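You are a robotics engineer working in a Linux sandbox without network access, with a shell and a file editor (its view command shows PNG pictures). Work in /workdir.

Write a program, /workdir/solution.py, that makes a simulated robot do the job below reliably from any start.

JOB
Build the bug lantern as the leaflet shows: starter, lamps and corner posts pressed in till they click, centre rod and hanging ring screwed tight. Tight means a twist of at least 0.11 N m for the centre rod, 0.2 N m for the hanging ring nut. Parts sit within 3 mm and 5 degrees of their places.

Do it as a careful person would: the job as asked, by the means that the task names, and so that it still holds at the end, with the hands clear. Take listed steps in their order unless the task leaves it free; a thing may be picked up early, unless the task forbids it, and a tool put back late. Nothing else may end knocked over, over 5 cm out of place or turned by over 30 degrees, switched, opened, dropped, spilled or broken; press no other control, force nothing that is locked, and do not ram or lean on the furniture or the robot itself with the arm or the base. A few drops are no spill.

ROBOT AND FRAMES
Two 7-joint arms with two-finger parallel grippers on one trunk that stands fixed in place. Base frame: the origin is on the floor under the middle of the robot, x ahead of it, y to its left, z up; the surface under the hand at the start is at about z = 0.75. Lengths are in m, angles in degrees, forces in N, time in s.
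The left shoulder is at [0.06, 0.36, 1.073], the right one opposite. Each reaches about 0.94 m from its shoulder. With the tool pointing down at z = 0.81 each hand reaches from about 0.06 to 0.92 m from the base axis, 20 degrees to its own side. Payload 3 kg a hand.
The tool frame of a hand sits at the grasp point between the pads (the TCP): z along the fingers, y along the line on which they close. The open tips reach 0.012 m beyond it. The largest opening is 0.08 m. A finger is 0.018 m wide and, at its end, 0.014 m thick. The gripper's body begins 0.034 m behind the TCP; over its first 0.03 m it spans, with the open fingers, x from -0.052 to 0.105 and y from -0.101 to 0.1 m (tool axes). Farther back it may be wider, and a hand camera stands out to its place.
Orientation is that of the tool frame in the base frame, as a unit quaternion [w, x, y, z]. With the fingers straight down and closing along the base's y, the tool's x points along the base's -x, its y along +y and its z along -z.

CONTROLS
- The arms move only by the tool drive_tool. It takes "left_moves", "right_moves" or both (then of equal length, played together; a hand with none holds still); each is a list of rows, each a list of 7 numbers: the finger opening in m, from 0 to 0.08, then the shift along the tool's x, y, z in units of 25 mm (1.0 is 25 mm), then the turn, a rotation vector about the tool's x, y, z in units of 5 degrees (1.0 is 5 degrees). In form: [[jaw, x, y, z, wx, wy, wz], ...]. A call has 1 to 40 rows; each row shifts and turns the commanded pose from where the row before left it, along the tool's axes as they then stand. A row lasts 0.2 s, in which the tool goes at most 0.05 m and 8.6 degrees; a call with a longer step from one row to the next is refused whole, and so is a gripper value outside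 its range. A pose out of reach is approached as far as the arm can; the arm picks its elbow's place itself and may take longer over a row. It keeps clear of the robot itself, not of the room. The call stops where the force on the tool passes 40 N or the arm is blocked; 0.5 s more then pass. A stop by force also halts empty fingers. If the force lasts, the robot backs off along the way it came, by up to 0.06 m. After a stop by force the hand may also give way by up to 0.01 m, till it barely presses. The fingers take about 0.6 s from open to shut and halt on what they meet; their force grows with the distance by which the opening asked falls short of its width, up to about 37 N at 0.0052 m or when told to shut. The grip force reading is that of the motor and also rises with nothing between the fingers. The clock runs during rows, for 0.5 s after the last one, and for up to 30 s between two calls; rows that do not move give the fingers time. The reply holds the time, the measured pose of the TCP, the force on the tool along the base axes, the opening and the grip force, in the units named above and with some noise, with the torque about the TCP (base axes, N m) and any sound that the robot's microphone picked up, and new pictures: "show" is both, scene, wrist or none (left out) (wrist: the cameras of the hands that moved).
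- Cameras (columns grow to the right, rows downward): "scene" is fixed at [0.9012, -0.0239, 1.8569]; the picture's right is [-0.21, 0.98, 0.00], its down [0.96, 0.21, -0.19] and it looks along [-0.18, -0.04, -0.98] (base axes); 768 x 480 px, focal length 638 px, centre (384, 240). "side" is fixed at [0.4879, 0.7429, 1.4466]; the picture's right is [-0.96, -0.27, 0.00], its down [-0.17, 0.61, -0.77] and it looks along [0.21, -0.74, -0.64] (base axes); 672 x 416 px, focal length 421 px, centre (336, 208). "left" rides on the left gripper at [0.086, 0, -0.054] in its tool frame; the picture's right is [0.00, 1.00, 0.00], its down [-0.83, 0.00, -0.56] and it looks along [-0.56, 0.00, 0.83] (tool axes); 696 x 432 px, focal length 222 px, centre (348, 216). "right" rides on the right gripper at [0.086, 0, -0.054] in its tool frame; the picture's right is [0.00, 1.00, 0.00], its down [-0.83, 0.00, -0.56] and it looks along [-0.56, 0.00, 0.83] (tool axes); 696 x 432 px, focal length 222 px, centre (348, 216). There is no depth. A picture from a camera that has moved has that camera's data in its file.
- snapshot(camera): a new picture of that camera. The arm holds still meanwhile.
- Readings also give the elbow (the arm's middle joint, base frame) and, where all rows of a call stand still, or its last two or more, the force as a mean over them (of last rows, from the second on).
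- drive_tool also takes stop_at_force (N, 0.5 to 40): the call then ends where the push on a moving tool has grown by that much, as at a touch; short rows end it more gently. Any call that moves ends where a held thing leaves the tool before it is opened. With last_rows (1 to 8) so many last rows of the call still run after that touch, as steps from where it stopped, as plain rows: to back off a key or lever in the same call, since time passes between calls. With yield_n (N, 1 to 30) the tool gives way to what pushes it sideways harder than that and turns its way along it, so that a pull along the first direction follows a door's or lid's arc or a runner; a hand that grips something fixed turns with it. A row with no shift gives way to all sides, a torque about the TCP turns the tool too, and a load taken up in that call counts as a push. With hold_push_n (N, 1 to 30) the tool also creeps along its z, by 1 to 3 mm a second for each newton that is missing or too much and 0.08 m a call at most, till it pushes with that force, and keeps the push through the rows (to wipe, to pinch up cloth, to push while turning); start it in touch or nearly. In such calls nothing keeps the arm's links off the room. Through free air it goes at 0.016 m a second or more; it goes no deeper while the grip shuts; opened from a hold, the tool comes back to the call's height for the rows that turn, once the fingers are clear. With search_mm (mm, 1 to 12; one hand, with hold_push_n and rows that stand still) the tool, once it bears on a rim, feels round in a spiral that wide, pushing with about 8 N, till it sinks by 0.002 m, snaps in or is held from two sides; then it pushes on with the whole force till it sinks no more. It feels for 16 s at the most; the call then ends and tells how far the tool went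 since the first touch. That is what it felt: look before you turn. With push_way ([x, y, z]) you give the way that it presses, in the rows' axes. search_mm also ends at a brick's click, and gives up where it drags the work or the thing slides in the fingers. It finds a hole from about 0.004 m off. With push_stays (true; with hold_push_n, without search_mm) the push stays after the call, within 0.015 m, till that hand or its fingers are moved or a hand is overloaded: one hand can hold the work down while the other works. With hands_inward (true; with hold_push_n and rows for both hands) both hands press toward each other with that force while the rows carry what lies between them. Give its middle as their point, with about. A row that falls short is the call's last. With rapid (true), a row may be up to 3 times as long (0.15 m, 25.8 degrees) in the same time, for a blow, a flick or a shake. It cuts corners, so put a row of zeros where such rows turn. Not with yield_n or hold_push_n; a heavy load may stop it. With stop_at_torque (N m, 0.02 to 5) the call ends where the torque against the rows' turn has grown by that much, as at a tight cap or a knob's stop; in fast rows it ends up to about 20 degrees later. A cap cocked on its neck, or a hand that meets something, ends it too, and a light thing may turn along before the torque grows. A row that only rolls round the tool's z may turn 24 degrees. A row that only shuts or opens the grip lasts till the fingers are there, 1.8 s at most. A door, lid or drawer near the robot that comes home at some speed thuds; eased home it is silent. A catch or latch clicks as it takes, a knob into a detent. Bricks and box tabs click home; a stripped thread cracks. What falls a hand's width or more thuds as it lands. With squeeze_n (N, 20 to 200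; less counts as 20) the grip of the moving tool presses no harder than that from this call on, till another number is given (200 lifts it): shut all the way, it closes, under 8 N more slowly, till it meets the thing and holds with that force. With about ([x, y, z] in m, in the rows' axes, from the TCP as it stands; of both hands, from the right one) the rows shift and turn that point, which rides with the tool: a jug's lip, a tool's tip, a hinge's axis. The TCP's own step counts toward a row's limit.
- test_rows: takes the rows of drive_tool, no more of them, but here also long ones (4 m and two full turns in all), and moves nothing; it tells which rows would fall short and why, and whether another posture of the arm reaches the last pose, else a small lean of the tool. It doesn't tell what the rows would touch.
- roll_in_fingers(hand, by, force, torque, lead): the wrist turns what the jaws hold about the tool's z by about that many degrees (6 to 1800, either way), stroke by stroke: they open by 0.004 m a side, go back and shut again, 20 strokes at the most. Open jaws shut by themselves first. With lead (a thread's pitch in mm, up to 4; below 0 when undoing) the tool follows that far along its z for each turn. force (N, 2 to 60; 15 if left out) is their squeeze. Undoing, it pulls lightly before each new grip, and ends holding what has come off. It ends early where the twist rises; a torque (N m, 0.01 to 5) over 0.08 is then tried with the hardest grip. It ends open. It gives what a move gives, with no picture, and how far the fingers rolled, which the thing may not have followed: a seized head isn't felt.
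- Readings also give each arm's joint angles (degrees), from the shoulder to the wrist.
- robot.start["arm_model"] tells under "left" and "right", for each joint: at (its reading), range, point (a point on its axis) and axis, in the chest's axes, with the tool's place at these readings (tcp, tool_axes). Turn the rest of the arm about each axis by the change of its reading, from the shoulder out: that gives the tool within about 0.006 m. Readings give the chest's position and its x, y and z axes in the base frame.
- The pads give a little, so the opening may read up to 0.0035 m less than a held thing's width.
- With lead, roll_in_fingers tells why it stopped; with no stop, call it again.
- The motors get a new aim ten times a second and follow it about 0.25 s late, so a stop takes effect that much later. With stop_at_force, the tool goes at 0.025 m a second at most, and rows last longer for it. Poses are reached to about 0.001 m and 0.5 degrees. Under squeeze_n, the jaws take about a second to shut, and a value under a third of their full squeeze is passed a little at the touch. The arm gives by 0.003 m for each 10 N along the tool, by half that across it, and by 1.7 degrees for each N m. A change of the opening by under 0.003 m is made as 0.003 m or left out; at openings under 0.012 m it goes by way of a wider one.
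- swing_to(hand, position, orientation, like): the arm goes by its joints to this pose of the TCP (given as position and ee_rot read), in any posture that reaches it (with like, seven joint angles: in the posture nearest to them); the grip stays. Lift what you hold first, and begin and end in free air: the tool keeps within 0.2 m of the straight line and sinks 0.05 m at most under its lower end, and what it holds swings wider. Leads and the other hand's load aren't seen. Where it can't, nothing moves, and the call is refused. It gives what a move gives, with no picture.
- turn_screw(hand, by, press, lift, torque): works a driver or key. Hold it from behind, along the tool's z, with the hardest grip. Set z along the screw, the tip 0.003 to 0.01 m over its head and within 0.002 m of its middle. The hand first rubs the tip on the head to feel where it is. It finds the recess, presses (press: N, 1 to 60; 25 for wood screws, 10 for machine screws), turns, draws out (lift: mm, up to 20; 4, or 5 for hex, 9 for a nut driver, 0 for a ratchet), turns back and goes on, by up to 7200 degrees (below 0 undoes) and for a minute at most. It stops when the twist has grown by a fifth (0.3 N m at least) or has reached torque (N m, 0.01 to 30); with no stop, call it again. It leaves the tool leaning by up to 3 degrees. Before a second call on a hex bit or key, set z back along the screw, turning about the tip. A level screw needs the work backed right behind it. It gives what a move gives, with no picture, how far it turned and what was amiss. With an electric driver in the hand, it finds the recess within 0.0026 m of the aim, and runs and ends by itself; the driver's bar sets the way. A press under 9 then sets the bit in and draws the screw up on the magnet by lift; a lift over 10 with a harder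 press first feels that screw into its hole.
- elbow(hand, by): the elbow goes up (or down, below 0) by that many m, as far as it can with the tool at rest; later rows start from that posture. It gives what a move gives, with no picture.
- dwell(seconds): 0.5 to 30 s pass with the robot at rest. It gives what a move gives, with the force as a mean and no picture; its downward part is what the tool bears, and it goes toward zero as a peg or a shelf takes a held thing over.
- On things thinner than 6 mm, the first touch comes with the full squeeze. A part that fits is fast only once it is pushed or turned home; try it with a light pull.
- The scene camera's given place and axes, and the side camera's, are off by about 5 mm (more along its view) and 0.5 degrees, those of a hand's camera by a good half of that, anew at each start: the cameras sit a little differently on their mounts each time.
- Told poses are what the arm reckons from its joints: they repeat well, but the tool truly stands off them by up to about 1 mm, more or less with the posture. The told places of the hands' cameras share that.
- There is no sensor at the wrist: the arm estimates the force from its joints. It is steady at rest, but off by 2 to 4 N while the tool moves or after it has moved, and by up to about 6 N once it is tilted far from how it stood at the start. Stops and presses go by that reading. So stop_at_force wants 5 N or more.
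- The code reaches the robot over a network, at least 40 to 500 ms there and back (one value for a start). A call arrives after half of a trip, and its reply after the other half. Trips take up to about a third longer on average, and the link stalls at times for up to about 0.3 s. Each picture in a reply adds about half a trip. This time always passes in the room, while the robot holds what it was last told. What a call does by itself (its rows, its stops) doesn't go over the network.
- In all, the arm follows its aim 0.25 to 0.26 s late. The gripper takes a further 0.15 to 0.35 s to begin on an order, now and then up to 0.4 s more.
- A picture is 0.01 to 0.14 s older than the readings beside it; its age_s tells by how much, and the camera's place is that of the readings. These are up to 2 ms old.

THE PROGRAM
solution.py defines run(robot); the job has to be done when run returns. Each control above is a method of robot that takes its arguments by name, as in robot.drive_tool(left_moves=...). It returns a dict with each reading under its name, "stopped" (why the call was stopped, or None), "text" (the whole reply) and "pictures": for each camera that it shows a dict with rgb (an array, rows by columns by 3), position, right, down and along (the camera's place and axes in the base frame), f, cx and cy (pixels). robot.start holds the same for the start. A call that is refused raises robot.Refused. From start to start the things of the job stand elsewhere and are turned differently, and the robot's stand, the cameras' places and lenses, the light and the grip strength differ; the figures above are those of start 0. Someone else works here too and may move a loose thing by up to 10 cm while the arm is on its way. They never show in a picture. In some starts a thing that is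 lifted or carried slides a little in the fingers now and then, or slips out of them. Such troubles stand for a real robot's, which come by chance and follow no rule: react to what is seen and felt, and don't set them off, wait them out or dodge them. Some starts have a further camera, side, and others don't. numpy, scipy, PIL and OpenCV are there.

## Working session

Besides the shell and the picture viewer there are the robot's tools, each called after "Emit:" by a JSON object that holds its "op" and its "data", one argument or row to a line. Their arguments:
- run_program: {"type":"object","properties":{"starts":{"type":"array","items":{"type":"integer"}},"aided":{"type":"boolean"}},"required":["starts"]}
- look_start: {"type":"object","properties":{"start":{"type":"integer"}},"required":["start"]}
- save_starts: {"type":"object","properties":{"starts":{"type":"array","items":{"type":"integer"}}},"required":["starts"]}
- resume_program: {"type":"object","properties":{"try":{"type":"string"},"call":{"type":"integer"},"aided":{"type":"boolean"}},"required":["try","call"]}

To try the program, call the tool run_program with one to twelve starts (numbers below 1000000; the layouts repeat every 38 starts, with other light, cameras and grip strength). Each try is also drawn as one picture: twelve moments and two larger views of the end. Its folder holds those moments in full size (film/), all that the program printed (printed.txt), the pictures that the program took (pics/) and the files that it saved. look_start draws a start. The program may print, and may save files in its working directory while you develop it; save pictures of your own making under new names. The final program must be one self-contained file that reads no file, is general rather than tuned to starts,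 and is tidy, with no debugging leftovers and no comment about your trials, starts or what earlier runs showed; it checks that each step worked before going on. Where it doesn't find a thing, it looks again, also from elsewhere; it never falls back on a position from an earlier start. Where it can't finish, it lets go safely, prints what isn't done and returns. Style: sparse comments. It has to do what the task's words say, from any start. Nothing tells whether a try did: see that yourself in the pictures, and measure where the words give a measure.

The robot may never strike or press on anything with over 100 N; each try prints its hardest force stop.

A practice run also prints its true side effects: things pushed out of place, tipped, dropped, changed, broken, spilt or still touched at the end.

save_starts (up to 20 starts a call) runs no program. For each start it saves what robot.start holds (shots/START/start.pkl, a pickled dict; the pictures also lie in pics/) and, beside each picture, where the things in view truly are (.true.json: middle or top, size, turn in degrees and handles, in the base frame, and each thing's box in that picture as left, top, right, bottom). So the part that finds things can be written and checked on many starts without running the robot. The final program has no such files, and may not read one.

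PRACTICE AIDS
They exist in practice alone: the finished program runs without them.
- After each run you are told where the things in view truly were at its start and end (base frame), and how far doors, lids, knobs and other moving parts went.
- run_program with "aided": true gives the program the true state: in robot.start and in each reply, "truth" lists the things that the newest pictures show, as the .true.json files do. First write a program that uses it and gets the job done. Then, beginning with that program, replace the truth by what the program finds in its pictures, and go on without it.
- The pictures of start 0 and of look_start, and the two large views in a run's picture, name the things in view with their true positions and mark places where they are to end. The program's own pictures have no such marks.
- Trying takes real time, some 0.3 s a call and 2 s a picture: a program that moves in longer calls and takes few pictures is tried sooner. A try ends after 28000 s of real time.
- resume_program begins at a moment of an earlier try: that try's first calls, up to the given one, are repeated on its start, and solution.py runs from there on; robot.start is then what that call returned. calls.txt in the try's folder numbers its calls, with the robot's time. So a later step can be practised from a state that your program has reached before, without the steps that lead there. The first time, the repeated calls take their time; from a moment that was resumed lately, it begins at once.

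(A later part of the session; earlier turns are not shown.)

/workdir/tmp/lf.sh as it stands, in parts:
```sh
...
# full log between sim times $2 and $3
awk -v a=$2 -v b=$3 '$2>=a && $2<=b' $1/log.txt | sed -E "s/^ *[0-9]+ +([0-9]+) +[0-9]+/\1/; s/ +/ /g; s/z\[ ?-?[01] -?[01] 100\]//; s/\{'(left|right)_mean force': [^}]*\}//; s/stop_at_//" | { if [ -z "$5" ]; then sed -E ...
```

Emit:
{"op": "run_program", "data": {
  "starts": [42,67,66,45,51,53,40,77,76,59,71,68],
  "aided": true
}}

```text
start 42: the program ran to its end; ended at 1421 s after 672 calls; force stops 0; side effects: none; picture: runs/011_start42/film.png
truly, at the start (base frame, m): bug lantern base middle [0.756, -0.008, 0.773], turned -92.0 degrees; guard panel middle [0.718, 0.408, 0.806], turned 0.0 degrees; guard panel middle [0.718, 0.358, 0.806], turned 0.0 degrees; guard panel middle [0.718, 0.308, 0.806], turned 0.0 degrees; guard panel middle [0.718, 0.258, 0.806], turned 0.0 degrees; wire grid middle [0.718, 0.204, 0.804], turned 0.0 degrees; wire grid middle [0.718, 0.154, 0.804], turned 0.0 degrees; lantern roof middle [0.735, -0.212, 0.772], turned 0.0 degrees; corner post middle [0.845, 0.16, 0.814], turned 0.0 degrees; corner post middle [0.845, 0.24, 0.814], turned 0.0 degrees; corner post middle [0.845, 0.32, 0.814], turned 0.0 degrees; corner post middle [0.845, 0.4, 0.814], turned 0.0 degrees; violet lamp middle [0.796, -0.487, 0.758], turned 175.0 degrees; violet lamp middle [0.952, -0.419, 0.758], turned -78.0 degrees; lamp starter middle [0.67, -0.405, 0.771], turned 0.0 degrees; centre rod middle [0.855, -0.325, 0.834], turned 0.0 degrees
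truly, at the end (base frame, m): bug lantern base middle [0.709, -0.005, 0.773], turned -99.0 degrees; guard panel middle [0.719, 0.059, 0.846], turned -9.0 degrees; guard panel middle [0.699, -0.071, 0.846], turned 171.0 degrees; guard panel middle [0.643, 0.005, 0.846], turned -99.0 degrees; guard panel middle [0.774, -0.015, 0.846], turned 81.0 degrees; wire grid middle [0.738, -0.009, 0.83], turned -98.0 degrees; wire grid middle [0.68, -0.001, 0.83], turned 81.0 degrees; lantern roof middle [0.709, -0.007, 0.912], turned -9.0 degrees; corner post middle [0.764, -0.08, 0.84], turned -8.0 degrees; corner post middle [0.634, -0.061, 0.84], turned -8.0 degrees; corner post middle [0.784, 0.05, 0.84], turned -8.0 degrees; corner post middle [0.653, 0.07, 0.84], turned -9.0 degrees; violet lamp middle [0.714, 0.028, 0.833], turned -98.0 degrees; violet lamp middle [0.704, -0.039, 0.833], turned -99.0 degrees; lamp starter middle [0.661, 0.002, 0.797], turned 72.0 degrees; centre rod middle [0.709, -0.005, 0.86], turned 52.0 degrees

start 67: the program ran to its end; ended at 2032 s after 855 calls; force stops 0; side effects: none; picture: runs/011_start67/film.png
truly, at the start (base frame, m): bug lantern base middle [0.818, 0.1, 0.773], turned -89.0 degrees; guard panel middle [0.718, 0.508, 0.806], turned 0.0 degrees; guard panel middle [0.718, 0.458, 0.806], turned 0.0 degrees; guard panel middle [0.718, 0.408, 0.806], turned 0.0 degrees; guard panel middle [0.718, 0.358, 0.806], turned 0.0 degrees; wire grid middle [0.718, 0.304, 0.804], turned 0.0 degrees; wire grid middle [0.718, 0.254, 0.804], turned 0.0 degrees; lantern roof middle [0.724, -0.102, 0.772], turned 1.0 degrees; corner post middle [0.845, 0.26, 0.814], turned 0.0 degrees; corner post middle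 [0.845, 0.34, 0.814], turned 0.0 degrees; corner post middle [0.845, 0.42, 0.814], turned 0.0 degrees; corner post middle [0.845, 0.5, 0.814], turned 0.0 degrees; violet lamp middle [0.834, -0.382, 0.758], turned 0.0 degrees; violet lamp middle [0.946, -0.35, 0.758], turned -93.0 degrees; lamp starter middle [0.662, -0.296, 0.771], turned 1.0 degrees; centre rod middle [0.846, -0.213, 0.834], turned 1.0 degrees
truly, at the end (base frame, m): bug lantern base middle [0.67, 0.094, 0.773], turned -162.0 degrees; guard panel middle [0.69, 0.031, 0.846], turned 18.0 degrees; guard panel middle [0.606, 0.074, 0.846], turned -72.0 degrees; guard panel middle [0.733, 0.114, 0.846], turned -72.0 degrees; guard panel middle [0.649, 0.157, 0.846], turned 17.0 degrees; wire grid middle [0.661, 0.123, 0.83], turned -162.0 degrees; wire grid middle [0.679, 0.064, 0.83], turned 18.0 degrees; lantern roof middle [0.67, 0.094, 0.912], turned 19.0 degrees; corner post middle [0.627, 0.011, 0.84], turned 18.0 degrees; corner post middle [0.753, 0.051, 0.84], turned 18.0 degrees; corner post middle [0.713, 0.177, 0.84], turned 18.0 degrees; corner post middle [0.587, 0.137, 0.84], turned -72.0 degrees; violet lamp middle [0.702, 0.104, 0.833], turned -163.0 degrees; violet lamp middle [0.638, 0.084, 0.833], turned 18.0 degrees; lamp starter middle [0.655, 0.14, 0.797], turned 123.0 degrees; centre rod middle [0.67, 0.094, 0.86], turned -12.0 degrees

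start 66: the program ran to its end; ended at 1243 s after 620 calls; force stops 0; side effects: none; picture: runs/011_start66/film.png
truly, at the start (base frame, m): bug lantern base middle [0.729, 0.0, 0.773], turned -168.0 degrees; guard panel middle [0.718, 0.408, 0.806], turned 0.0 degrees; guard panel middle [0.718, 0.358, 0.806], turned 0.0 degrees; guard panel middle [0.718, 0.308, 0.806], turned 0.0 degrees; guard panel middle [0.718, 0.258, 0.806], turned 0.0 degrees; wire grid middle [0.718, 0.204, 0.804], turned 0.0 degrees; wire grid middle [0.718, 0.154, 0.804], turned 0.0 degrees; lantern roof middle [0.732, -0.225, 0.772], turned 0.0 degrees; corner post middle [0.845, 0.16, 0.814], turned 0.0 degrees; corner post middle [0.845, 0.24, 0.814], turned 0.0 degrees; corner post middle [0.845, 0.32, 0.814], turned 0.0 degrees; corner post middle [0.845, 0.4, 0.814], turned 0.0 degrees; violet lamp middle [0.925, -0.29, 0.758], turned 87.0 degrees; violet lamp middle [0.957, -0.405, 0.802], turned 54.0 degrees; lamp starter middle [0.669, -0.418, 0.771], turned 0.0 degrees; centre rod middle [0.853, -0.337, 0.834], turned 0.0 degrees
truly, at the end (base frame, m): bug lantern base middle [0.711, -0.009, 0.773], turned 177.0 degrees; guard panel middle [0.645, -0.004, 0.846], turned -93.0 degrees; guard panel middle [0.777, -0.012, 0.846], turned 87.0 degrees; guard panel middle [0.707, -0.074, 0.846], turned -3.0 degrees; guard panel middle [0.714, 0.058, 0.846], turned -3.0 degrees; wire grid middle [0.713, 0.021, 0.83], turned 177.0 degrees; wire grid middle [0.709, -0.037, 0.83], turned -3.0 degrees; lantern roof middle [0.712, -0.009, 0.912], turned -4.0 degrees; corner post middle [0.773, -0.078, 0.84], turned -4.0 degrees; corner post middle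 [0.642, -0.071, 0.84], turned -3.0 degrees; corner post middle [0.781, 0.054, 0.84], turned -2.0 degrees; corner post middle [0.649, 0.061, 0.84], turned -4.0 degrees; violet lamp middle [0.925, -0.29, 0.758], turned 87.0 degrees; violet lamp middle [0.745, -0.01, 0.833], turned -4.0 degrees; lamp starter middle [0.714, 0.039, 0.797], turned 31.0 degrees; centre rod middle [0.711, -0.008, 0.861], turned 56.0 degrees

start 45: the program ran to its end; ended at 1431 s after 753 calls; force stops 0; side effects: none; picture: runs/011_start45/film.png
truly, at the start (base frame, m): bug lantern base middle [0.76, 0.048, 0.773], turned -102.0 degrees; guard panel middle [0.668, 0.458, 0.806], turned 0.0 degrees; guard panel middle [0.668, 0.408, 0.806], turned 0.0 degrees; guard panel middle [0.668, 0.358, 0.806], turned 0.0 degrees; guard panel middle [0.668, 0.308, 0.806], turned 0.0 degrees; wire grid middle [0.668, 0.254, 0.804], turned 0.0 degrees; wire grid middle [0.668, 0.204, 0.804], turned 0.0 degrees; lantern roof middle [0.737, -0.153, 0.772], turned -178.0 degrees; corner post middle [0.795, 0.21, 0.814], turned 0.0 degrees; corner post middle [0.795, 0.29, 0.814], turned 0.0 degrees; corner post middle [0.795, 0.37, 0.814], turned 0.0 degrees; corner post middle [0.795, 0.45, 0.814], turned 0.0 degrees; violet lamp middle [0.862, -0.363, 0.758], turned 79.0 degrees; violet lamp middle [0.905, -0.259, 0.758], turned 113.0 degrees; lamp starter middle [0.62, -0.355, 0.771], turned 0.0 degrees; centre rod middle [0.805, -0.275, 0.834], turned 0.0 degrees
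truly, at the end (base frame, m): bug lantern base middle [0.654, 0.053, 0.773], turned -95.0 degrees; guard panel middle [0.587, 0.059, 0.846], turned -95.0 degrees; guard panel middle [0.659, 0.118, 0.846], turned -5.0 degrees; guard panel middle [0.646, -0.012, 0.846], turned -6.0 degrees; guard panel middle [0.718, 0.046, 0.846], turned -95.0 degrees; wire grid middle [0.685, 0.05, 0.83], turned -95.0 degrees; wire grid middle [0.625, 0.056, 0.83], turned 85.0 degrees; lantern roof middle [0.652, 0.053, 0.912], turned 174.0 degrees; corner post middle [0.713, -0.019, 0.84], turned -5.0 degrees; corner post middle [0.594, 0.125, 0.84], turned -6.0 degrees; corner post middle [0.581, -0.006, 0.84], turned -5.0 degrees; corner post middle [0.726, 0.113, 0.84], turned -95.0 degrees; violet lamp middle [0.65, 0.019, 0.833], turned -95.0 degrees; violet lamp middle [0.657, 0.087, 0.833], turned -96.0 degrees; centre rod middle [0.654, 0.053, 0.86], turned 54.0 degrees; hanging ring nut middle [0.654, 0.053, 0.954], turned 24.0 degrees

start 51: the program ran to its end; ended at 1682 s after 778 calls; force stops 0; side effects: none; picture: runs/011_start51/film.png
truly, at the start (base frame, m): bug lantern base middle [0.756, -0.013, 0.773], turned -93.0 degrees; guard panel middle [0.718, 0.408, 0.806], turned 0.0 degrees; guard panel middle [0.718, 0.358, 0.806], turned 0.0 degrees; guard panel middle [0.718, 0.308, 0.806], turned 0.0 degrees; guard panel middle [0.718, 0.258, 0.806], turned 0.0 degrees; wire grid middle [0.718, 0.204, 0.804], turned 0.0 degrees; wire grid middle [0.718, 0.154, 0.804], turned 0.0 degrees; lantern roof middle [0.731, -0.217, 0.772], turned 1.0 degrees; corner post middle [0.845, 0.16, 0.814], turned 0.0 degrees; corner post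 middle [0.845, 0.24, 0.814], turned 0.0 degrees; corner post middle [0.845, 0.32, 0.814], turned 0.0 degrees; corner post middle [0.845, 0.4, 0.814], turned 0.0 degrees; violet lamp middle [0.9, -0.455, 0.758], turned -105.0 degrees; violet lamp middle [0.913, -0.297, 0.758], turned -103.0 degrees; lamp starter middle [0.669, -0.411, 0.771], turned 1.0 degrees; centre rod middle [0.853, -0.328, 0.834], turned 1.0 degrees
truly, at the end (base frame, m): bug lantern base middle [0.706, -0.006, 0.773], turned -96.0 degrees; guard panel middle [0.641, 0.002, 0.846], turned -96.0 degrees; guard panel middle [0.712, 0.061, 0.846], turned -6.0 degrees; guard panel middle [0.699, -0.071, 0.846], turned -6.0 degrees; guard panel middle [0.771, -0.012, 0.846], turned 84.0 degrees; wire grid middle [0.735, -0.008, 0.83], turned -96.0 degrees; wire grid middle [0.674, -0.003, 0.83], turned 84.0 degrees; lantern roof middle [0.707, -0.005, 0.912], turned -6.0 degrees; corner post middle [0.647, 0.067, 0.84], turned -6.0 degrees; corner post middle [0.633, -0.065, 0.84], turned -6.0 degrees; corner post middle [0.778, 0.053, 0.84], turned -6.0 degrees; corner post middle [0.765, -0.078, 0.84], turned -96.0 degrees; violet lamp middle [0.709, 0.028, 0.833], turned -96.0 degrees; violet lamp middle [0.702, -0.039, 0.833], turned -95.0 degrees; lamp starter middle [0.658, -0.001, 0.797], turned 61.0 degrees; centre rod middle [0.706, -0.006, 0.86], turned 58.0 degrees

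start 53: the program ran to its end; ended at 2481 s after 988 calls; force stops 0; side effects: bl lamp0 broken; picture: runs/011_start53/film.png
truly, at the start (base frame, m): bug lantern base middle [0.711, 0.098, 0.773], turned -89.0 degrees; guard panel middle [0.668, 0.508, 0.806], turned 0.0 degrees; guard panel middle [0.668, 0.458, 0.806], turned 0.0 degrees; guard panel middle [0.668, 0.408, 0.806], turned 0.0 degrees; guard panel middle [0.668, 0.358, 0.806], turned 0.0 degrees; wire grid middle [0.668, 0.304, 0.804], turned 0.0 degrees; wire grid middle [0.668, 0.254, 0.804], turned 0.0 degrees; lantern roof middle [0.677, -0.101, 0.772], turned 0.0 degrees; corner post middle [0.795, 0.26, 0.814], turned 0.0 degrees; corner post middle [0.795, 0.34, 0.814], turned 0.0 degrees; corner post middle [0.795, 0.42, 0.814], turned 0.0 degrees; corner post middle [0.795, 0.5, 0.814], turned 0.0 degrees; violet lamp middle [0.906, -0.283, 0.758], turned -116.0 degrees; violet lamp middle [0.747, -0.365, 0.758], turned -179.0 degrees; lamp starter middle [0.613, -0.294, 0.771], turned 0.0 degrees; centre rod middle [0.797, -0.214, 0.834], turned 0.0 degrees
truly, at the end (base frame, m): bug lantern base middle [0.656, 0.109, 0.773], turned -98.0 degrees; guard panel middle [0.591, 0.118, 0.846], turned -98.0 degrees; guard panel middle [0.666, 0.175, 0.846], turned -8.0 degrees; guard panel middle [0.646, 0.044, 0.846], turned -8.0 degrees; guard panel middle [0.722, 0.1, 0.846], turned -99.0 degrees; wire grid middle [0.685, 0.105, 0.83], turned -99.0 degrees; wire grid middle [0.627, 0.114, 0.83], turned -99.0 degrees; lantern roof middle [0.657, 0.108, 0.912], turned -8.0 degrees; corner post middle [0.731, 0.164, 0.84], turned -9.0 degrees; corner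 post middle [0.712, 0.034, 0.84], turned -9.0 degrees; corner post middle [0.6, 0.184, 0.84], turned 80.0 degrees; corner post middle [0.581, 0.053, 0.84], turned -8.0 degrees; violet lamp middle [-8.604, -9.877, -59.991], turned -53.0 degrees; violet lamp middle [0.661, 0.143, 0.833], turned 82.0 degrees; lamp starter middle [0.608, 0.116, 0.797], turned -117.0 degrees; centre rod middle [0.656, 0.109, 0.86], turned 51.0 degrees

start 40: the program ran to its end; ended at 1157 s after 620 calls; force stops 1, the hardest at 40 N; side effects: none; picture: runs/011_start40/film.png
truly, at the start (base frame, m): bug lantern base middle [0.732, 0.065, 0.773], turned -91.0 degrees; guard panel middle [0.668, 0.458, 0.806], turned 0.0 degrees; guard panel middle [0.668, 0.408, 0.806], turned 0.0 degrees; guard panel middle [0.668, 0.358, 0.806], turned 0.0 degrees; guard panel middle [0.668, 0.308, 0.806], turned 0.0 degrees; wire grid middle [0.668, 0.254, 0.804], turned 0.0 degrees; wire grid middle [0.668, 0.204, 0.804], turned 0.0 degrees; lantern roof middle [0.678, -0.172, 0.772], turned 0.0 degrees; corner post middle [0.795, 0.21, 0.814], turned 0.0 degrees; corner post middle [0.795, 0.29, 0.814], turned 0.0 degrees; corner post middle [0.795, 0.37, 0.814], turned 0.0 degrees; corner post middle [0.795, 0.45, 0.814], turned 0.0 degrees; violet lamp middle [0.902, -0.394, 0.758], turned 48.0 degrees; violet lamp middle [0.916, -0.192, 0.758], turned 70.0 degrees; lamp starter middle [0.612, -0.365, 0.771], turned 0.0 degrees; centre rod middle [0.797, -0.286, 0.834], turned 0.0 degrees
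truly, at the end (base frame, m): bug lantern base middle [0.65, 0.049, 0.773], turned -96.0 degrees; guard panel middle [0.715, 0.041, 0.846], turned -96.0 degrees; guard panel middle [0.583, 0.055, 0.846], turned -96.0 degrees; guard panel middle [0.657, 0.114, 0.846], turned -6.0 degrees; guard panel middle [0.643, -0.016, 0.846], turned -6.0 degrees; wire grid middle [0.679, 0.046, 0.83], turned -96.0 degrees; wire grid middle [0.621, 0.051, 0.83], turned -96.0 degrees; lantern roof middle [0.65, 0.047, 0.912], turned -6.0 degrees; corner post middle [0.722, 0.107, 0.84], turned -7.0 degrees; corner post middle [0.708, -0.024, 0.84], turned -6.0 degrees; corner post middle [0.591, 0.121, 0.84], turned -6.0 degrees; corner post middle [0.577, -0.01, 0.84], turned -6.0 degrees; violet lamp middle [0.653, 0.082, 0.833], turned -96.0 degrees; violet lamp middle [0.916, -0.192, 0.758], turned 70.0 degrees; lamp starter middle [0.602, 0.054, 0.797], turned 55.0 degrees; centre rod middle [0.65, 0.049, 0.86], turned 53.0 degrees

start 77: the program ran to its end; ended at 1386 s after 654 calls; force stops 0; side effects: none; picture: runs/011_start77/film.png
truly, at the start (base frame, m): bug lantern base middle [0.716, 0.095, 0.773], turned -92.0 degrees; guard panel middle [0.668, 0.508, 0.806], turned 0.0 degrees; guard panel middle [0.668, 0.458, 0.806], turned 0.0 degrees; guard panel middle [0.668, 0.408, 0.806], turned 0.0 degrees; guard panel middle [0.668, 0.358, 0.806], turned 0.0 degrees; wire grid middle [0.668, 0.304, 0.804], turned 0.0 degrees; wire grid middle [0.668, 0.254, 0.804], turned 0.0 degrees; lantern roof middle [0.657, -0.124, 0.772], turned 90.0 degrees; corner post middle [0.795, 0.26, 0.814], turned 0.0 degrees; corner post middle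 [0.795, 0.34, 0.814], turned 0.0 degrees; corner post middle [0.795, 0.42, 0.814], turned 0.0 degrees; corner post middle [0.795, 0.5, 0.814], turned 0.0 degrees; violet lamp middle [0.89, -0.207, 0.758], turned 97.0 degrees; violet lamp middle [0.756, -0.387, 0.758], turned -175.0 degrees; lamp starter middle [0.61, -0.302, 0.771], turned 0.0 degrees; centre rod middle [0.795, -0.223, 0.834], turned 0.0 degrees
truly, at the end (base frame, m): bug lantern base middle [0.656, 0.1, 0.773], turned -99.0 degrees; guard panel middle [0.591, 0.109, 0.846], turned -99.0 degrees; guard panel middle [0.665, 0.165, 0.846], turned -9.0 degrees; guard panel middle [0.647, 0.034, 0.846], turned -9.0 degrees; guard panel middle [0.722, 0.091, 0.846], turned 82.0 degrees; wire grid middle [0.685, 0.096, 0.83], turned -98.0 degrees; wire grid middle [0.628, 0.105, 0.83], turned -99.0 degrees; lantern roof middle [0.657, 0.099, 0.912], turned 82.0 degrees; corner post middle [0.601, 0.175, 0.84], turned -9.0 degrees; corner post middle [0.712, 0.025, 0.84], turned -8.0 degrees; corner post middle [0.581, 0.044, 0.84], turned -9.0 degrees; corner post middle [0.731, 0.155, 0.84], turned -98.0 degrees; violet lamp middle [0.651, 0.066, 0.833], turned -99.0 degrees; violet lamp middle [0.661, 0.134, 0.833], turned -99.0 degrees; lamp starter middle [0.609, 0.107, 0.797], turned -159.0 degrees; centre rod middle [0.656, 0.1, 0.86], turned 51.0 degrees

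start 76: the program ran to its end; ended at 1344 s after 701 calls; force stops 0; side effects: none; picture: runs/011_start76/film.png
truly, at the start (base frame, m): bug lantern base middle [0.753, -0.001, 0.773], turned -80.0 degrees; guard panel middle [0.668, 0.408, 0.806], turned 0.0 degrees; guard panel middle [0.668, 0.358, 0.806], turned 0.0 degrees; guard panel middle [0.668, 0.308, 0.806], turned 0.0 degrees; guard panel middle [0.668, 0.258, 0.806], turned 0.0 degrees; wire grid middle [0.668, 0.204, 0.804], turned 0.0 degrees; wire grid middle [0.668, 0.154, 0.804], turned 0.0 degrees; lantern roof middle [0.685, -0.212, 0.772], turned 0.0 degrees; corner post middle [0.795, 0.16, 0.814], turned 0.0 degrees; corner post middle [0.795, 0.24, 0.814], turned 0.0 degrees; corner post middle [0.795, 0.32, 0.814], turned 0.0 degrees; corner post middle [0.795, 0.4, 0.814], turned 0.0 degrees; violet lamp middle [0.909, -0.415, 0.758], turned 38.0 degrees; violet lamp middle [0.807, -0.427, 0.806], turned -85.0 degrees; lamp starter middle [0.62, -0.405, 0.771], turned 0.0 degrees; centre rod middle [0.805, -0.325, 0.834], turned 0.0 degrees
truly, at the end (base frame, m): bug lantern base middle [0.662, -0.01, 0.773], turned -111.0 degrees; guard panel middle [0.724, -0.035, 0.846], turned -111.0 degrees; guard panel middle [0.686, 0.052, 0.846], turned -21.0 degrees; guard panel middle [0.601, 0.014, 0.846], turned -111.0 degrees; guard panel middle [0.638, -0.07, 0.846], turned -21.0 degrees; wire grid middle [0.692, -0.021, 0.83], turned 69.0 degrees; wire grid middle [0.635, 0.001, 0.83], turned -111.0 degrees; lantern roof middle [0.663, -0.01, 0.912], turned -21.0 degrees; corner post middle [0.748, 0.028, 0.84], turned -22.0 degrees; corner post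 middle [0.625, 0.076, 0.84], turned -22.0 degrees; corner post middle [0.577, -0.047, 0.84], turned -21.0 degrees; corner post middle [0.7, -0.095, 0.84], turned -21.0 degrees; violet lamp middle [0.65, -0.041, 0.833], turned -111.0 degrees; violet lamp middle [0.675, 0.022, 0.833], turned -112.0 degrees; lamp starter middle [0.618, 0.008, 0.797], turned -75.0 degrees; centre rod middle [0.662, -0.01, 0.86], turned 39.0 degrees

start 59: the program ran to its end; ended at 1866 s after 738 calls; force stops 3, the hardest at 46 N; side effects: none; picture: runs/011_start59/film.png
truly, at the start (base frame, m): bug lantern base middle [0.754, 0.047, 0.773], turned 97.0 degrees; guard panel middle [0.684, 0.458, 0.806], turned -1.0 degrees; guard panel middle [0.683, 0.408, 0.806], turned -1.0 degrees; guard panel middle [0.682, 0.358, 0.806], turned -1.0 degrees; guard panel middle [0.681, 0.308, 0.806], turned -1.0 degrees; wire grid middle [0.68, 0.254, 0.804], turned -1.0 degrees; wire grid middle [0.679, 0.204, 0.804], turned -1.0 degrees; lantern roof middle [0.685, -0.162, 0.772], turned 0.0 degrees; corner post middle [0.806, 0.207, 0.814], turned -1.0 degrees; corner post middle [0.808, 0.287, 0.814], turned -1.0 degrees; corner post middle [0.809, 0.367, 0.814], turned -1.0 degrees; corner post middle [0.811, 0.447, 0.814], turned -1.0 degrees; violet lamp middle [0.908, -0.396, 0.758], turned -106.0 degrees; violet lamp middle [0.874, -0.182, 0.758], turned 92.0 degrees; lamp starter middle [0.62, -0.355, 0.771], turned 0.0 degrees; centre rod middle [0.805, -0.275, 0.834], turned 0.0 degrees
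truly, at the end (base frame, m): bug lantern base middle [0.663, 0.053, 0.773], turned 89.0 degrees; guard panel middle [0.598, 0.053, 0.846], turned -91.0 degrees; guard panel middle [0.664, 0.119, 0.846], turned -2.0 degrees; guard panel middle [0.662, -0.014, 0.846], turned -1.0 degrees; guard panel middle [0.73, 0.052, 0.846], turned 89.0 degrees; wire grid middle [0.692, 0.052, 0.83], turned -91.0 degrees; wire grid middle [0.637, 0.053, 0.83], turned -91.0 degrees; lantern roof middle [0.662, 0.052, 0.912], turned -1.0 degrees; corner post middle [0.731, 0.117, 0.84], turned -1.0 degrees; corner post middle [0.728, -0.015, 0.84], turned -1.0 degrees; corner post middle [0.599, 0.12, 0.84], turned -1.0 degrees; corner post middle [0.596, -0.012, 0.84], turned -91.0 degrees; violet lamp middle [0.664, 0.087, 0.833], turned -90.0 degrees; violet lamp middle [0.663, 0.019, 0.833], turned -92.0 degrees; lamp starter middle [0.711, 0.052, 0.797], turned -136.0 degrees; centre rod middle [0.663, 0.053, 0.86], turned 60.0 degrees

start 71: the program ran to its end; ended at 1494 s after 670 calls; force stops 0; side effects: none; picture: runs/011_start71/film.png
truly, at the start (base frame, m): bug lantern base middle [0.723, 0.056, 0.773], turned -89.0 degrees; guard panel middle [0.668, 0.458, 0.806], turned 0.0 degrees; guard panel middle [0.668, 0.408, 0.806], turned 0.0 degrees; guard panel middle [0.668, 0.358, 0.806], turned 0.0 degrees; guard panel middle [0.668, 0.308, 0.806], turned 0.0 degrees; wire grid middle [0.668, 0.254, 0.804], turned 0.0 degrees; wire grid middle [0.668, 0.204, 0.804], turned 0.0 degrees; lantern roof middle [0.686, -0.153, 0.772], turned 1.0 degrees; corner post middle [0.795, 0.21, 0.814], turned 0.0 degrees; corner post middle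 [0.795, 0.29, 0.814], turned 0.0 degrees; corner post middle [0.795, 0.37, 0.814], turned 0.0 degrees; corner post middle [0.795, 0.45, 0.814], turned 0.0 degrees; violet lamp middle [0.745, -0.329, 0.806], turned 1.0 degrees; violet lamp middle [0.917, -0.367, 0.758], turned 16.0 degrees; lamp starter middle [0.625, -0.347, 0.771], turned 1.0 degrees; centre rod middle [0.808, -0.263, 0.834], turned 1.0 degrees
truly, at the end (base frame, m): bug lantern base middle [0.66, 0.052, 0.773], turned -94.0 degrees; guard panel middle [0.593, 0.056, 0.846], turned -94.0 degrees; guard panel middle [0.726, 0.047, 0.846], turned -94.0 degrees; guard panel middle [0.665, 0.118, 0.846], turned -3.0 degrees; guard panel middle [0.654, -0.014, 0.846], turned -4.0 degrees; wire grid middle [0.691, 0.05, 0.83], turned -94.0 degrees; wire grid middle [0.631, 0.054, 0.83], turned -94.0 degrees; lantern roof middle [0.658, 0.051, 0.912], turned -4.0 degrees; corner post middle [0.721, -0.019, 0.84], turned -4.0 degrees; corner post middle [0.598, 0.122, 0.84], turned -4.0 degrees; corner post middle [0.589, -0.01, 0.84], turned -4.0 degrees; corner post middle [0.73, 0.113, 0.84], turned -4.0 degrees; violet lamp middle [0.662, 0.086, 0.833], turned 86.0 degrees; violet lamp middle [0.657, 0.018, 0.833], turned -94.0 degrees; lamp starter middle [0.612, 0.055, 0.797], turned 59.0 degrees; centre rod middle [0.66, 0.052, 0.86], turned 57.0 degrees

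start 68: the program ran to its end; ended at 1518 s after 651 calls; force stops 0; side effects: none; picture: runs/011_start68/film.png
truly, at the start (base frame, m): bug lantern base middle [0.771, 0.097, 0.773], turned -91.0 degrees; guard panel middle [0.668, 0.508, 0.806], turned 0.0 degrees; guard panel middle [0.668, 0.458, 0.806], turned 0.0 degrees; guard panel middle [0.668, 0.408, 0.806], turned 0.0 degrees; guard panel middle [0.668, 0.358, 0.806], turned 0.0 degrees; wire grid middle [0.668, 0.304, 0.804], turned 0.0 degrees; wire grid middle [0.668, 0.254, 0.804], turned 0.0 degrees; lantern roof middle [0.677, -0.112, 0.772], turned 5.0 degrees; corner post middle [0.795, 0.26, 0.814], turned 0.0 degrees; corner post middle [0.795, 0.34, 0.814], turned 0.0 degrees; corner post middle [0.795, 0.42, 0.814], turned 0.0 degrees; corner post middle [0.795, 0.5, 0.814], turned 0.0 degrees; violet lamp middle [0.895, -0.343, 0.758], turned 31.0 degrees; violet lamp middle [0.89, -0.168, 0.758], turned 83.0 degrees; lamp starter middle [0.628, -0.31, 0.771], turned 5.0 degrees; centre rod middle [0.806, -0.215, 0.834], turned 5.0 degrees
truly, at the end (base frame, m): bug lantern base middle [0.656, 0.1, 0.773], turned -94.0 degrees; guard panel middle [0.591, 0.105, 0.846], turned -94.0 degrees; guard panel middle [0.662, 0.167, 0.846], turned -4.0 degrees; guard panel middle [0.652, 0.035, 0.846], turned -4.0 degrees; guard panel middle [0.723, 0.096, 0.846], turned 86.0 degrees; wire grid middle [0.682, 0.098, 0.83], turned -94.0 degrees; wire grid middle [0.625, 0.103, 0.83], turned -94.0 degrees; lantern roof middle [0.657, 0.1, 0.912], turned -4.0 degrees; corner post middle [0.727, 0.162, 0.84], turned -4.0 degrees; corner post middle [0.595,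 0.171, 0.84], turned -5.0 degrees; corner post middle [0.585, 0.039, 0.84], turned -4.0 degrees; corner post middle [0.717, 0.03, 0.84], turned -95.0 degrees; violet lamp middle [0.658, 0.134, 0.833], turned -94.0 degrees; violet lamp middle [0.654, 0.067, 0.833], turned -94.0 degrees; lamp starter middle [0.608, 0.104, 0.797], turned -116.0 degrees; centre rod middle [0.656, 0.1, 0.86], turned 56.0 degrees
```

```bash
cd /workdir; for d in runs/011_*; do echo "== $d $(grep -m1 OFFSETS $d/log.txt | awk '{print $5}')"; grep -E 'SETBACK|GAVE|CRASH|FINISHED|JUMP|REFUSED|DRAGGED|NO HUB|crack|thud' $d/log.txt | sed -E 's/^ *[0-9]+ +([0-9]+) +[0-9]+/\1/; s/ +/ /g' | cut -c1-170 | awk '{k=$0; sub(/^[0-9]+/,"",k); if(k!=p) print; p=k}'; done
```

```text
== runs/011_start40 False
0 JUMP guard panel [668. 408. 806.] 0.0 0 nearest before [668. 458. 806.]
0 JUMP guard panel [668. 358. 806.] 0.0 0 nearest before [668. 408. 806.]
0 JUMP guard panel [668. 308. 806.] 0.0 0 nearest before [668. 358. 806.]
0 JUMP wire grid [668. 204. 804.] 0.0 0 nearest before [668. 254. 804.]
0 JUMP corner post [795. 290. 814.] 0.0 0 nearest before [795. 210. 814.]
0 JUMP corner post [795. 370. 814.] 0.0 0 nearest before [795. 290. 814.]
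0 JUMP corner post [795. 450. 814.] 0.0 0 nearest before [795. 370. 814.]
0 JUMP violet lamp [ 916. -192. 758.] 70.0 92 nearest before [ 902. -394. 758.]
73 SETBACK: the left hand stopped in row 1 (left hand): the force on the tool passed its limit at 40 N (the readings are from after the stop); the commanded pose is now t
517 SETBACK: the right hand stopped in row 4 (right hand): the held thing left the tool; the commanded pose is now the measured one
558 SETBACK: there is no way to take the lamp
572 GAVE UP there is no way to take the lamp
1157 FINISHED ['lamp']
== runs/011_start42 False
0 JUMP guard panel [718. 358. 806.] 0.0 0 nearest before [718. 408. 806.]
0 JUMP guard panel [718. 308. 806.] 0.0 0 nearest before [718. 358. 806.]
0 JUMP guard panel [718. 258. 806.] 0.0 0 nearest before [718. 308. 806.]
0 JUMP wire grid [718. 154. 804.] 0.0 0 nearest before [718. 204. 804.]
0 JUMP corner post [845. 240. 814.] 0.0 0 nearest before [845. 160. 814.]
0 JUMP corner post [845. 320. 814.] 0.0 0 nearest before [845. 240. 814.]
0 JUMP corner post [845. 400. 814.] 0.0 0 nearest before [845. 320. 814.]
0 JUMP violet lamp [ 952. -419. 758.] -78.0 92 nearest before [ 796. -487. 758.]
572 DRAGGED (-60, -60, -70) ERR [-14.2 -0.5 -0.5] tilt 92.0/92 yaw 32.4/-120.0
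1207 SETBACK: the hanging ring had moved
1421 FINISHED []
== runs/011_start45 True
0 JUMP guard panel [668. 408. 806.] 0.0 0 nearest before [668. 458. 806.]
0 JUMP guard panel [668. 358. 806.] 0.0 0 nearest before [668. 408. 806.]
0 JUMP guard panel [668. 308. 806.] 0.0 0 nearest before [668. 358. 806.]
0 JUMP wire grid [668. 204. 804.] 0.0 0 nearest before [668. 254. 804.]
0 JUMP corner post [795. 290. 814.] 0.0 0 nearest before [795. 210. 814.]
0 JUMP corner post [795. 370. 814.] 0.0 0 nearest before [795. 290. 814.]
0 JUMP corner post [795. 450. 814.] 0.0 0 nearest before [795. 370. 814.]
0 JUMP violet lamp [ 905. -259. 758.] 113.0 92 nearest before [ 862. -363. 758.]
537 DRAGGED (0, -60, -42) ERR [-3.4 -1.8 -0.3] tilt 92.0/92 yaw -143.3/42.0
647 JUMP lantern roof [ 709. -167. 772.] -179.0 0 nearest before [ 737. -153. 772.]
1112 SETBACK: the roof had moved
1431 FINISHED []
== runs/011_start51 True
0 JUMP guard panel [718. 358. 806.] 0.0 0 nearest before [718. 408. 806.]
0 JUMP guard panel [718. 308. 806.] 0.0 0 nearest before [718. 358. 806.]
0 JUMP guard panel [718. 258. 806.] 0.0 0 nearest before [718. 308. 806.]
0 JUMP wire grid [718. 154. 804.] 0.0 0 nearest before [718. 204. 804.]
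0 JUMP corner post [845. 240. 814.] 0.0 0 nearest before [845. 160. 814.]
0 JUMP corner post [845. 320. 814.] 0.0 0 nearest before [845. 240. 814.]
0 JUMP corner post [845. 400. 814.] 0.0 0 nearest before [845. 320. 814.]
0 JUMP violet lamp [ 913. -297. 758.] -103.0 92 nearest before [ 900. -455. 758.]
228 SETBACK: the base had moved
515 DRAGGED (-15, -30, -42) ERR [-5.5 -3.1 -0.1] tilt 92.0/92 yaw 32.8/-142.0
654 DRAGGED (15, 0, 0) ERR [ 0.1 -2.1 -0.5] tilt 92.0/92 yaw 76.9/-104.0
1286 SETBACK: the jaws missed the hanging ring
1467 SETBACK: the hanging ring had moved
1682 FINISHED []
== runs/011_start53 True
0 JUMP guard panel [668. 458. 806.] 0.0 0 nearest before [668. 508. 806.]
0 JUMP guard panel [668. 408. 806.] 0.0 0 nearest before [668. 458. 806.]
0 JUMP guard panel [668. 358. 806.] 0.0 0 nearest before [668. 408. 806.]
0 JUMP wire grid [668. 254. 804.] 0.0 0 nearest before [668. 304. 804.]
0 JUMP corner post [795. 340. 814.] 0.0 0 nearest before [795. 260. 814.]
0 JUMP corner post [795. 420. 814.] 0.0 0 nearest before [795. 340. 814.]
0 JUMP corner post [795. 500. 814.] 0.0 0 nearest before [795. 420. 814.]
0 JUMP violet lamp [ 747. -365. 758.] -179.0 92 nearest before [ 906. -283. 758.]
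506 JUMP violet lamp [ 503. -255. 736.] -2.0 130 nearest before [ 617. -220. 807.]
506 SETBACK: the right hand stopped in row 4 (right hand): the held thing left the tool; the commanded pose is now the measured one
507 JUMP violet lamp [ -8604. -9877. -59991.] -53.0 80 nearest before [ 503. -255. 736.]
668 DRAGGED (-15, -30, -14) ERR [-24.2 3.5 -0.3] tilt 92.0/92 yaw 168.0/167.0
719 DRAGGED (-30, 0, 14) ERR [-5.8 -0.5 -0.4] tilt 92.0/92 yaw 1.4/180.0
795 JUMP violet lamp [ 855. -237. 764.] -178.0 84 nearest before [ 892. -278. 760.]
795 SETBACK: the right hand stopped in row 4 (right hand): the held thing left the tool; the commanded pose is now the measured one
1045 SETBACK: the lamp is nowhere to be seen
1598 GAVE UP the lamp is nowhere to be seen
1890 SETBACK: the corner post does not go in
2158 SETBACK: the roof had moved
2276 SETBACK: the hanging ring had moved
2481 FINISHED ['lamp']
== runs/011_start59 True
0 JUMP guard panel [683. 408. 806.] -1.0 0 nearest before [684. 458. 806.]
0 JUMP guard panel [682. 358. 806.] -1.0 0 nearest before [683. 408. 806.]
0 JUMP guard panel [681. 308. 806.] -1.0 0 nearest before [682. 358. 806.]
0 JUMP wire grid [679. 204. 804.] -1.0 0 nearest before [680. 254. 804.]
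0 JUMP corner post [808. 287. 814.] -1.0 0 nearest before [806. 207. 814.]
0 JUMP corner post [809. 367. 814.] -1.0 0 nearest before [808. 287. 814.]
0 JUMP corner post [811. 447. 814.] -1.0 0 nearest before [809. 367. 814.]
0 JUMP violet lamp [ 874. -182. 758.] 92.0 92 nearest before [ 908. -396. 758.]
591 SETBACK: the starter does not go in
846 DRAGGED (15, -30, -28) ERR [-2.2 -5.2 -0.5] tilt 92.0/92 yaw -116.5/66.0
1631 SETBACK: the roof had moved
1682 SETBACK: the hanging ring lies otherwise than it seemed to
1736 SETBACK: the hanging ring had moved
1790 SETBACK: the hanging ring lies otherwise than it seemed to
1839 SETBACK: the hanging ring had moved
1852 GAVE UP the hanging ring had moved
1866 FINISHED ['hanging ring']
== runs/011_start66 False
0 JUMP guard panel [718. 358. 806.] 0.0 0 nearest before [718. 408. 806.]
0 JUMP guard panel [718. 308. 806.] 0.0 0 nearest before [718. 358. 806.]
0 JUMP guard panel [718. 258. 806.] 0.0 0 nearest before [718. 308. 806.]
0 JUMP wire grid [718. 154. 804.] 0.0 0 nearest before [718. 204. 804.]
0 JUMP corner post [845. 240. 814.] 0.0 0 nearest before [845. 160. 814.]
0 JUMP corner post [845. 320. 814.] 0.0 0 nearest before [845. 240. 814.]
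0 JUMP corner post [845. 400. 814.] 0.0 0 nearest before [845. 320. 814.]
0 JUMP violet lamp [ 957. -405. 802.] 54.0 0 nearest before [ 925. -290. 758.]
480 SETBACK: there is no way to take the lamp
557 GAVE UP there is no way to take the lamp
1056 SETBACK: the hanging ring had moved
1243 FINISHED ['lamp']
== runs/011_start67 True
0 JUMP guard panel [718. 458. 806.] 0.0 0 nearest before [718. 508. 806.]
0 JUMP guard panel [718. 408. 806.] 0.0 0 nearest before [718. 458. 806.]
0 JUMP guard panel [718. 358. 806.] 0.0 0 nearest before [718. 408. 806.]
0 JUMP wire grid [718. 254. 804.] 0.0 0 nearest before [718. 304. 804.]
0 JUMP corner post [845. 340. 814.] 0.0 0 nearest before [845. 260. 814.]
0 JUMP corner post [845. 420. 814.] 0.0 0 nearest before [845. 340. 814.]
0 JUMP corner post [845. 500. 814.] 0.0 0 nearest before [845. 420. 814.]
0 JUMP violet lamp [ 946. -350. 758.] -93.0 92 nearest before [ 834. -382. 758.]
375 JUMP bug lantern base [687. 102. 774.] -106.0 0 nearest before [699. 106. 773.]
378 SETBACK: the left hand stopped in row 8 (left hand): the held thing left the tool; the commanded pose is now the measured one
389 SETBACK: the base had moved
541 JUMP lantern roof [ 721. -113. 772.] 2.0 0 nearest before [ 724. -102. 772.]
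541 JUMP lamp starter [ 662. -308. 771.] 2.0 0 nearest before [ 662. -296. 771.]
553 SETBACK: the base had moved
674 JUMP bug lantern base [676. 99. 773.] -142.0 0 nearest before [687. 102. 774.]
698 SETBACK: the left hand stopped in row 8 (left hand): the held thing left the tool; the commanded pose is now the measured one
708 SETBACK: the base had moved
708 GAVE UP the base had moved
728 SETBACK: the starter had moved
870 SETBACK: the jaws missed the lamp
1079 DRAGGED (-60, 0, -42) ERR [-5.4 -1.3 -0.7] tilt 92.0/92 yaw 45.4/-134.0
1838 SETBACK: the hanging ring had moved
2032 FINISHED ['centre rod']
== runs/011_start68 False
0 JUMP guard panel [668. 458. 806.] 0.0 0 nearest before [668. 508. 806.]
0 JUMP guard panel [668. 408. 806.] 0.0 0 nearest before [668. 458. 806.]
0 JUMP guard panel [668. 358. 806.] 0.0 0 nearest before [668. 408. 806.]
0 JUMP wire grid [668. 254. 804.] 0.0 0 nearest before [668. 304. 804.]
0 JUMP corner post [795. 340. 814.] 0.0 0 nearest before [795. 260. 814.]
0 JUMP corner post [795. 420. 814.] 0.0 0 nearest before [795. 340. 814.]
0 JUMP corner post [795. 500. 814.] 0.0 0 nearest before [795. 420. 814.]
0 JUMP violet lamp [ 890. -168. 758.] 83.0 92 nearest before [ 895. -343. 758.]
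624 DRAGGED (0, 0, -14) ERR [ 0.3 1.9 -0.2] tilt 92.0/92 yaw -111.3/72.0
1228 SETBACK: the jaws missed the roof
1339 SETBACK: the hanging ring lies otherwise than it seemed to
1382 SETBACK: the hanging ring had moved
1449 SETBACK: the hanging ring lies otherwise than it seemed to
1502 GAVE UP the hanging ring lies otherwise than it seemed to
1517 FINISHED ['hanging ring']
== runs/011_start71 True
0 JUMP guard panel [668. 408. 806.] 0.0 0 nearest before [668. 458. 806.]
0 JUMP guard panel [668. 358. 806.] 0.0 0 nearest before [668. 408. 806.]
0 JUMP guard panel [668. 308. 806.] 0.0 0 nearest before [668. 358. 806.]
0 JUMP wire grid [668. 204. 804.] 0.0 0 nearest before [668. 254. 804.]
0 JUMP corner post [795. 290. 814.] 0.0 0 nearest before [795. 210. 814.]
0 JUMP corner post [795. 370. 814.] 0.0 0 nearest before [795. 290. 814.]
0 JUMP corner post [795. 450. 814.] 0.0 0 nearest before [795. 370. 814.]
0 JUMP violet lamp [ 917. -367. 758.] 16.0 92 nearest before [ 745. -329. 806.]
1171 SETBACK: the guard panel does not go in
1393 SETBACK: the hanging ring lies otherwise than it seemed to
1444 SETBACK: the hanging ring had moved
1481 GAVE UP the hanging ring had moved
1494 FINISHED ['hanging ring']
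== runs/011_start76 False
0 JUMP guard panel [668. 358. 806.] 0.0 0 nearest before [668. 408. 806.]
0 JUMP guard panel [668. 308. 806.] 0.0 0 nearest before [668. 358. 806.]
0 JUMP guard panel [668. 258. 806.] 0.0 0 nearest before [668. 308. 806.]
0 JUMP wire grid [668. 154. 804.] 0.0 0 nearest before [668. 204. 804.]
0 JUMP corner post [795. 240. 814.] 0.0 0 nearest before [795. 160. 814.]
0 JUMP corner post [795. 320. 814.] 0.0 0 nearest before [795. 240. 814.]
0 JUMP corner post [795. 400. 814.] 0.0 0 nearest before [795. 320. 814.]
0 JUMP violet lamp [ 807. -427. 806.] -85.0 0 nearest before [ 909. -415. 758.]
312 JUMP bug lantern base [662. -7. 775.] -105.0 1 nearest before [659. 1. 773.]
314 SETBACK: the right hand stopped in row 3 (right hand): the held thing left the tool; the commanded pose is now the measured one
320 SETBACK: the base had moved
1344 FINISHED []
== runs/011_start77 True
0 JUMP guard panel [668. 458. 806.] 0.0 0 nearest before [668. 508. 806.]
0 JUMP guard panel [668. 408. 806.] 0.0 0 nearest before [668. 458. 806.]
0 JUMP guard panel [668. 358. 806.] 0.0 0 nearest before [668. 408. 806.]
0 JUMP wire grid [668. 254. 804.] 0.0 0 nearest before [668. 304. 804.]
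0 JUMP corner post [795. 340. 814.] 0.0 0 nearest before [795. 260. 814.]
0 JUMP corner post [795. 420. 814.] 0.0 0 nearest before [795. 340. 814.]
0 JUMP corner post [795. 500. 814.] 0.0 0 nearest before [795. 420. 814.]
0 JUMP violet lamp [ 756. -387. 758.] -175.0 92 nearest before [ 890. -207. 758.]
543 DRAGGED (-15, 0, -28) ERR [-1.8 0.5 -0.4] tilt 92.0/92 yaw -110.4/73.0
1261 SETBACK: the hanging ring lies otherwise than it seemed to
1308 SETBACK: the hanging ring had moved
1371 GAVE UP the hanging ring had moved
1386 FINISHED ['hanging ring']
```

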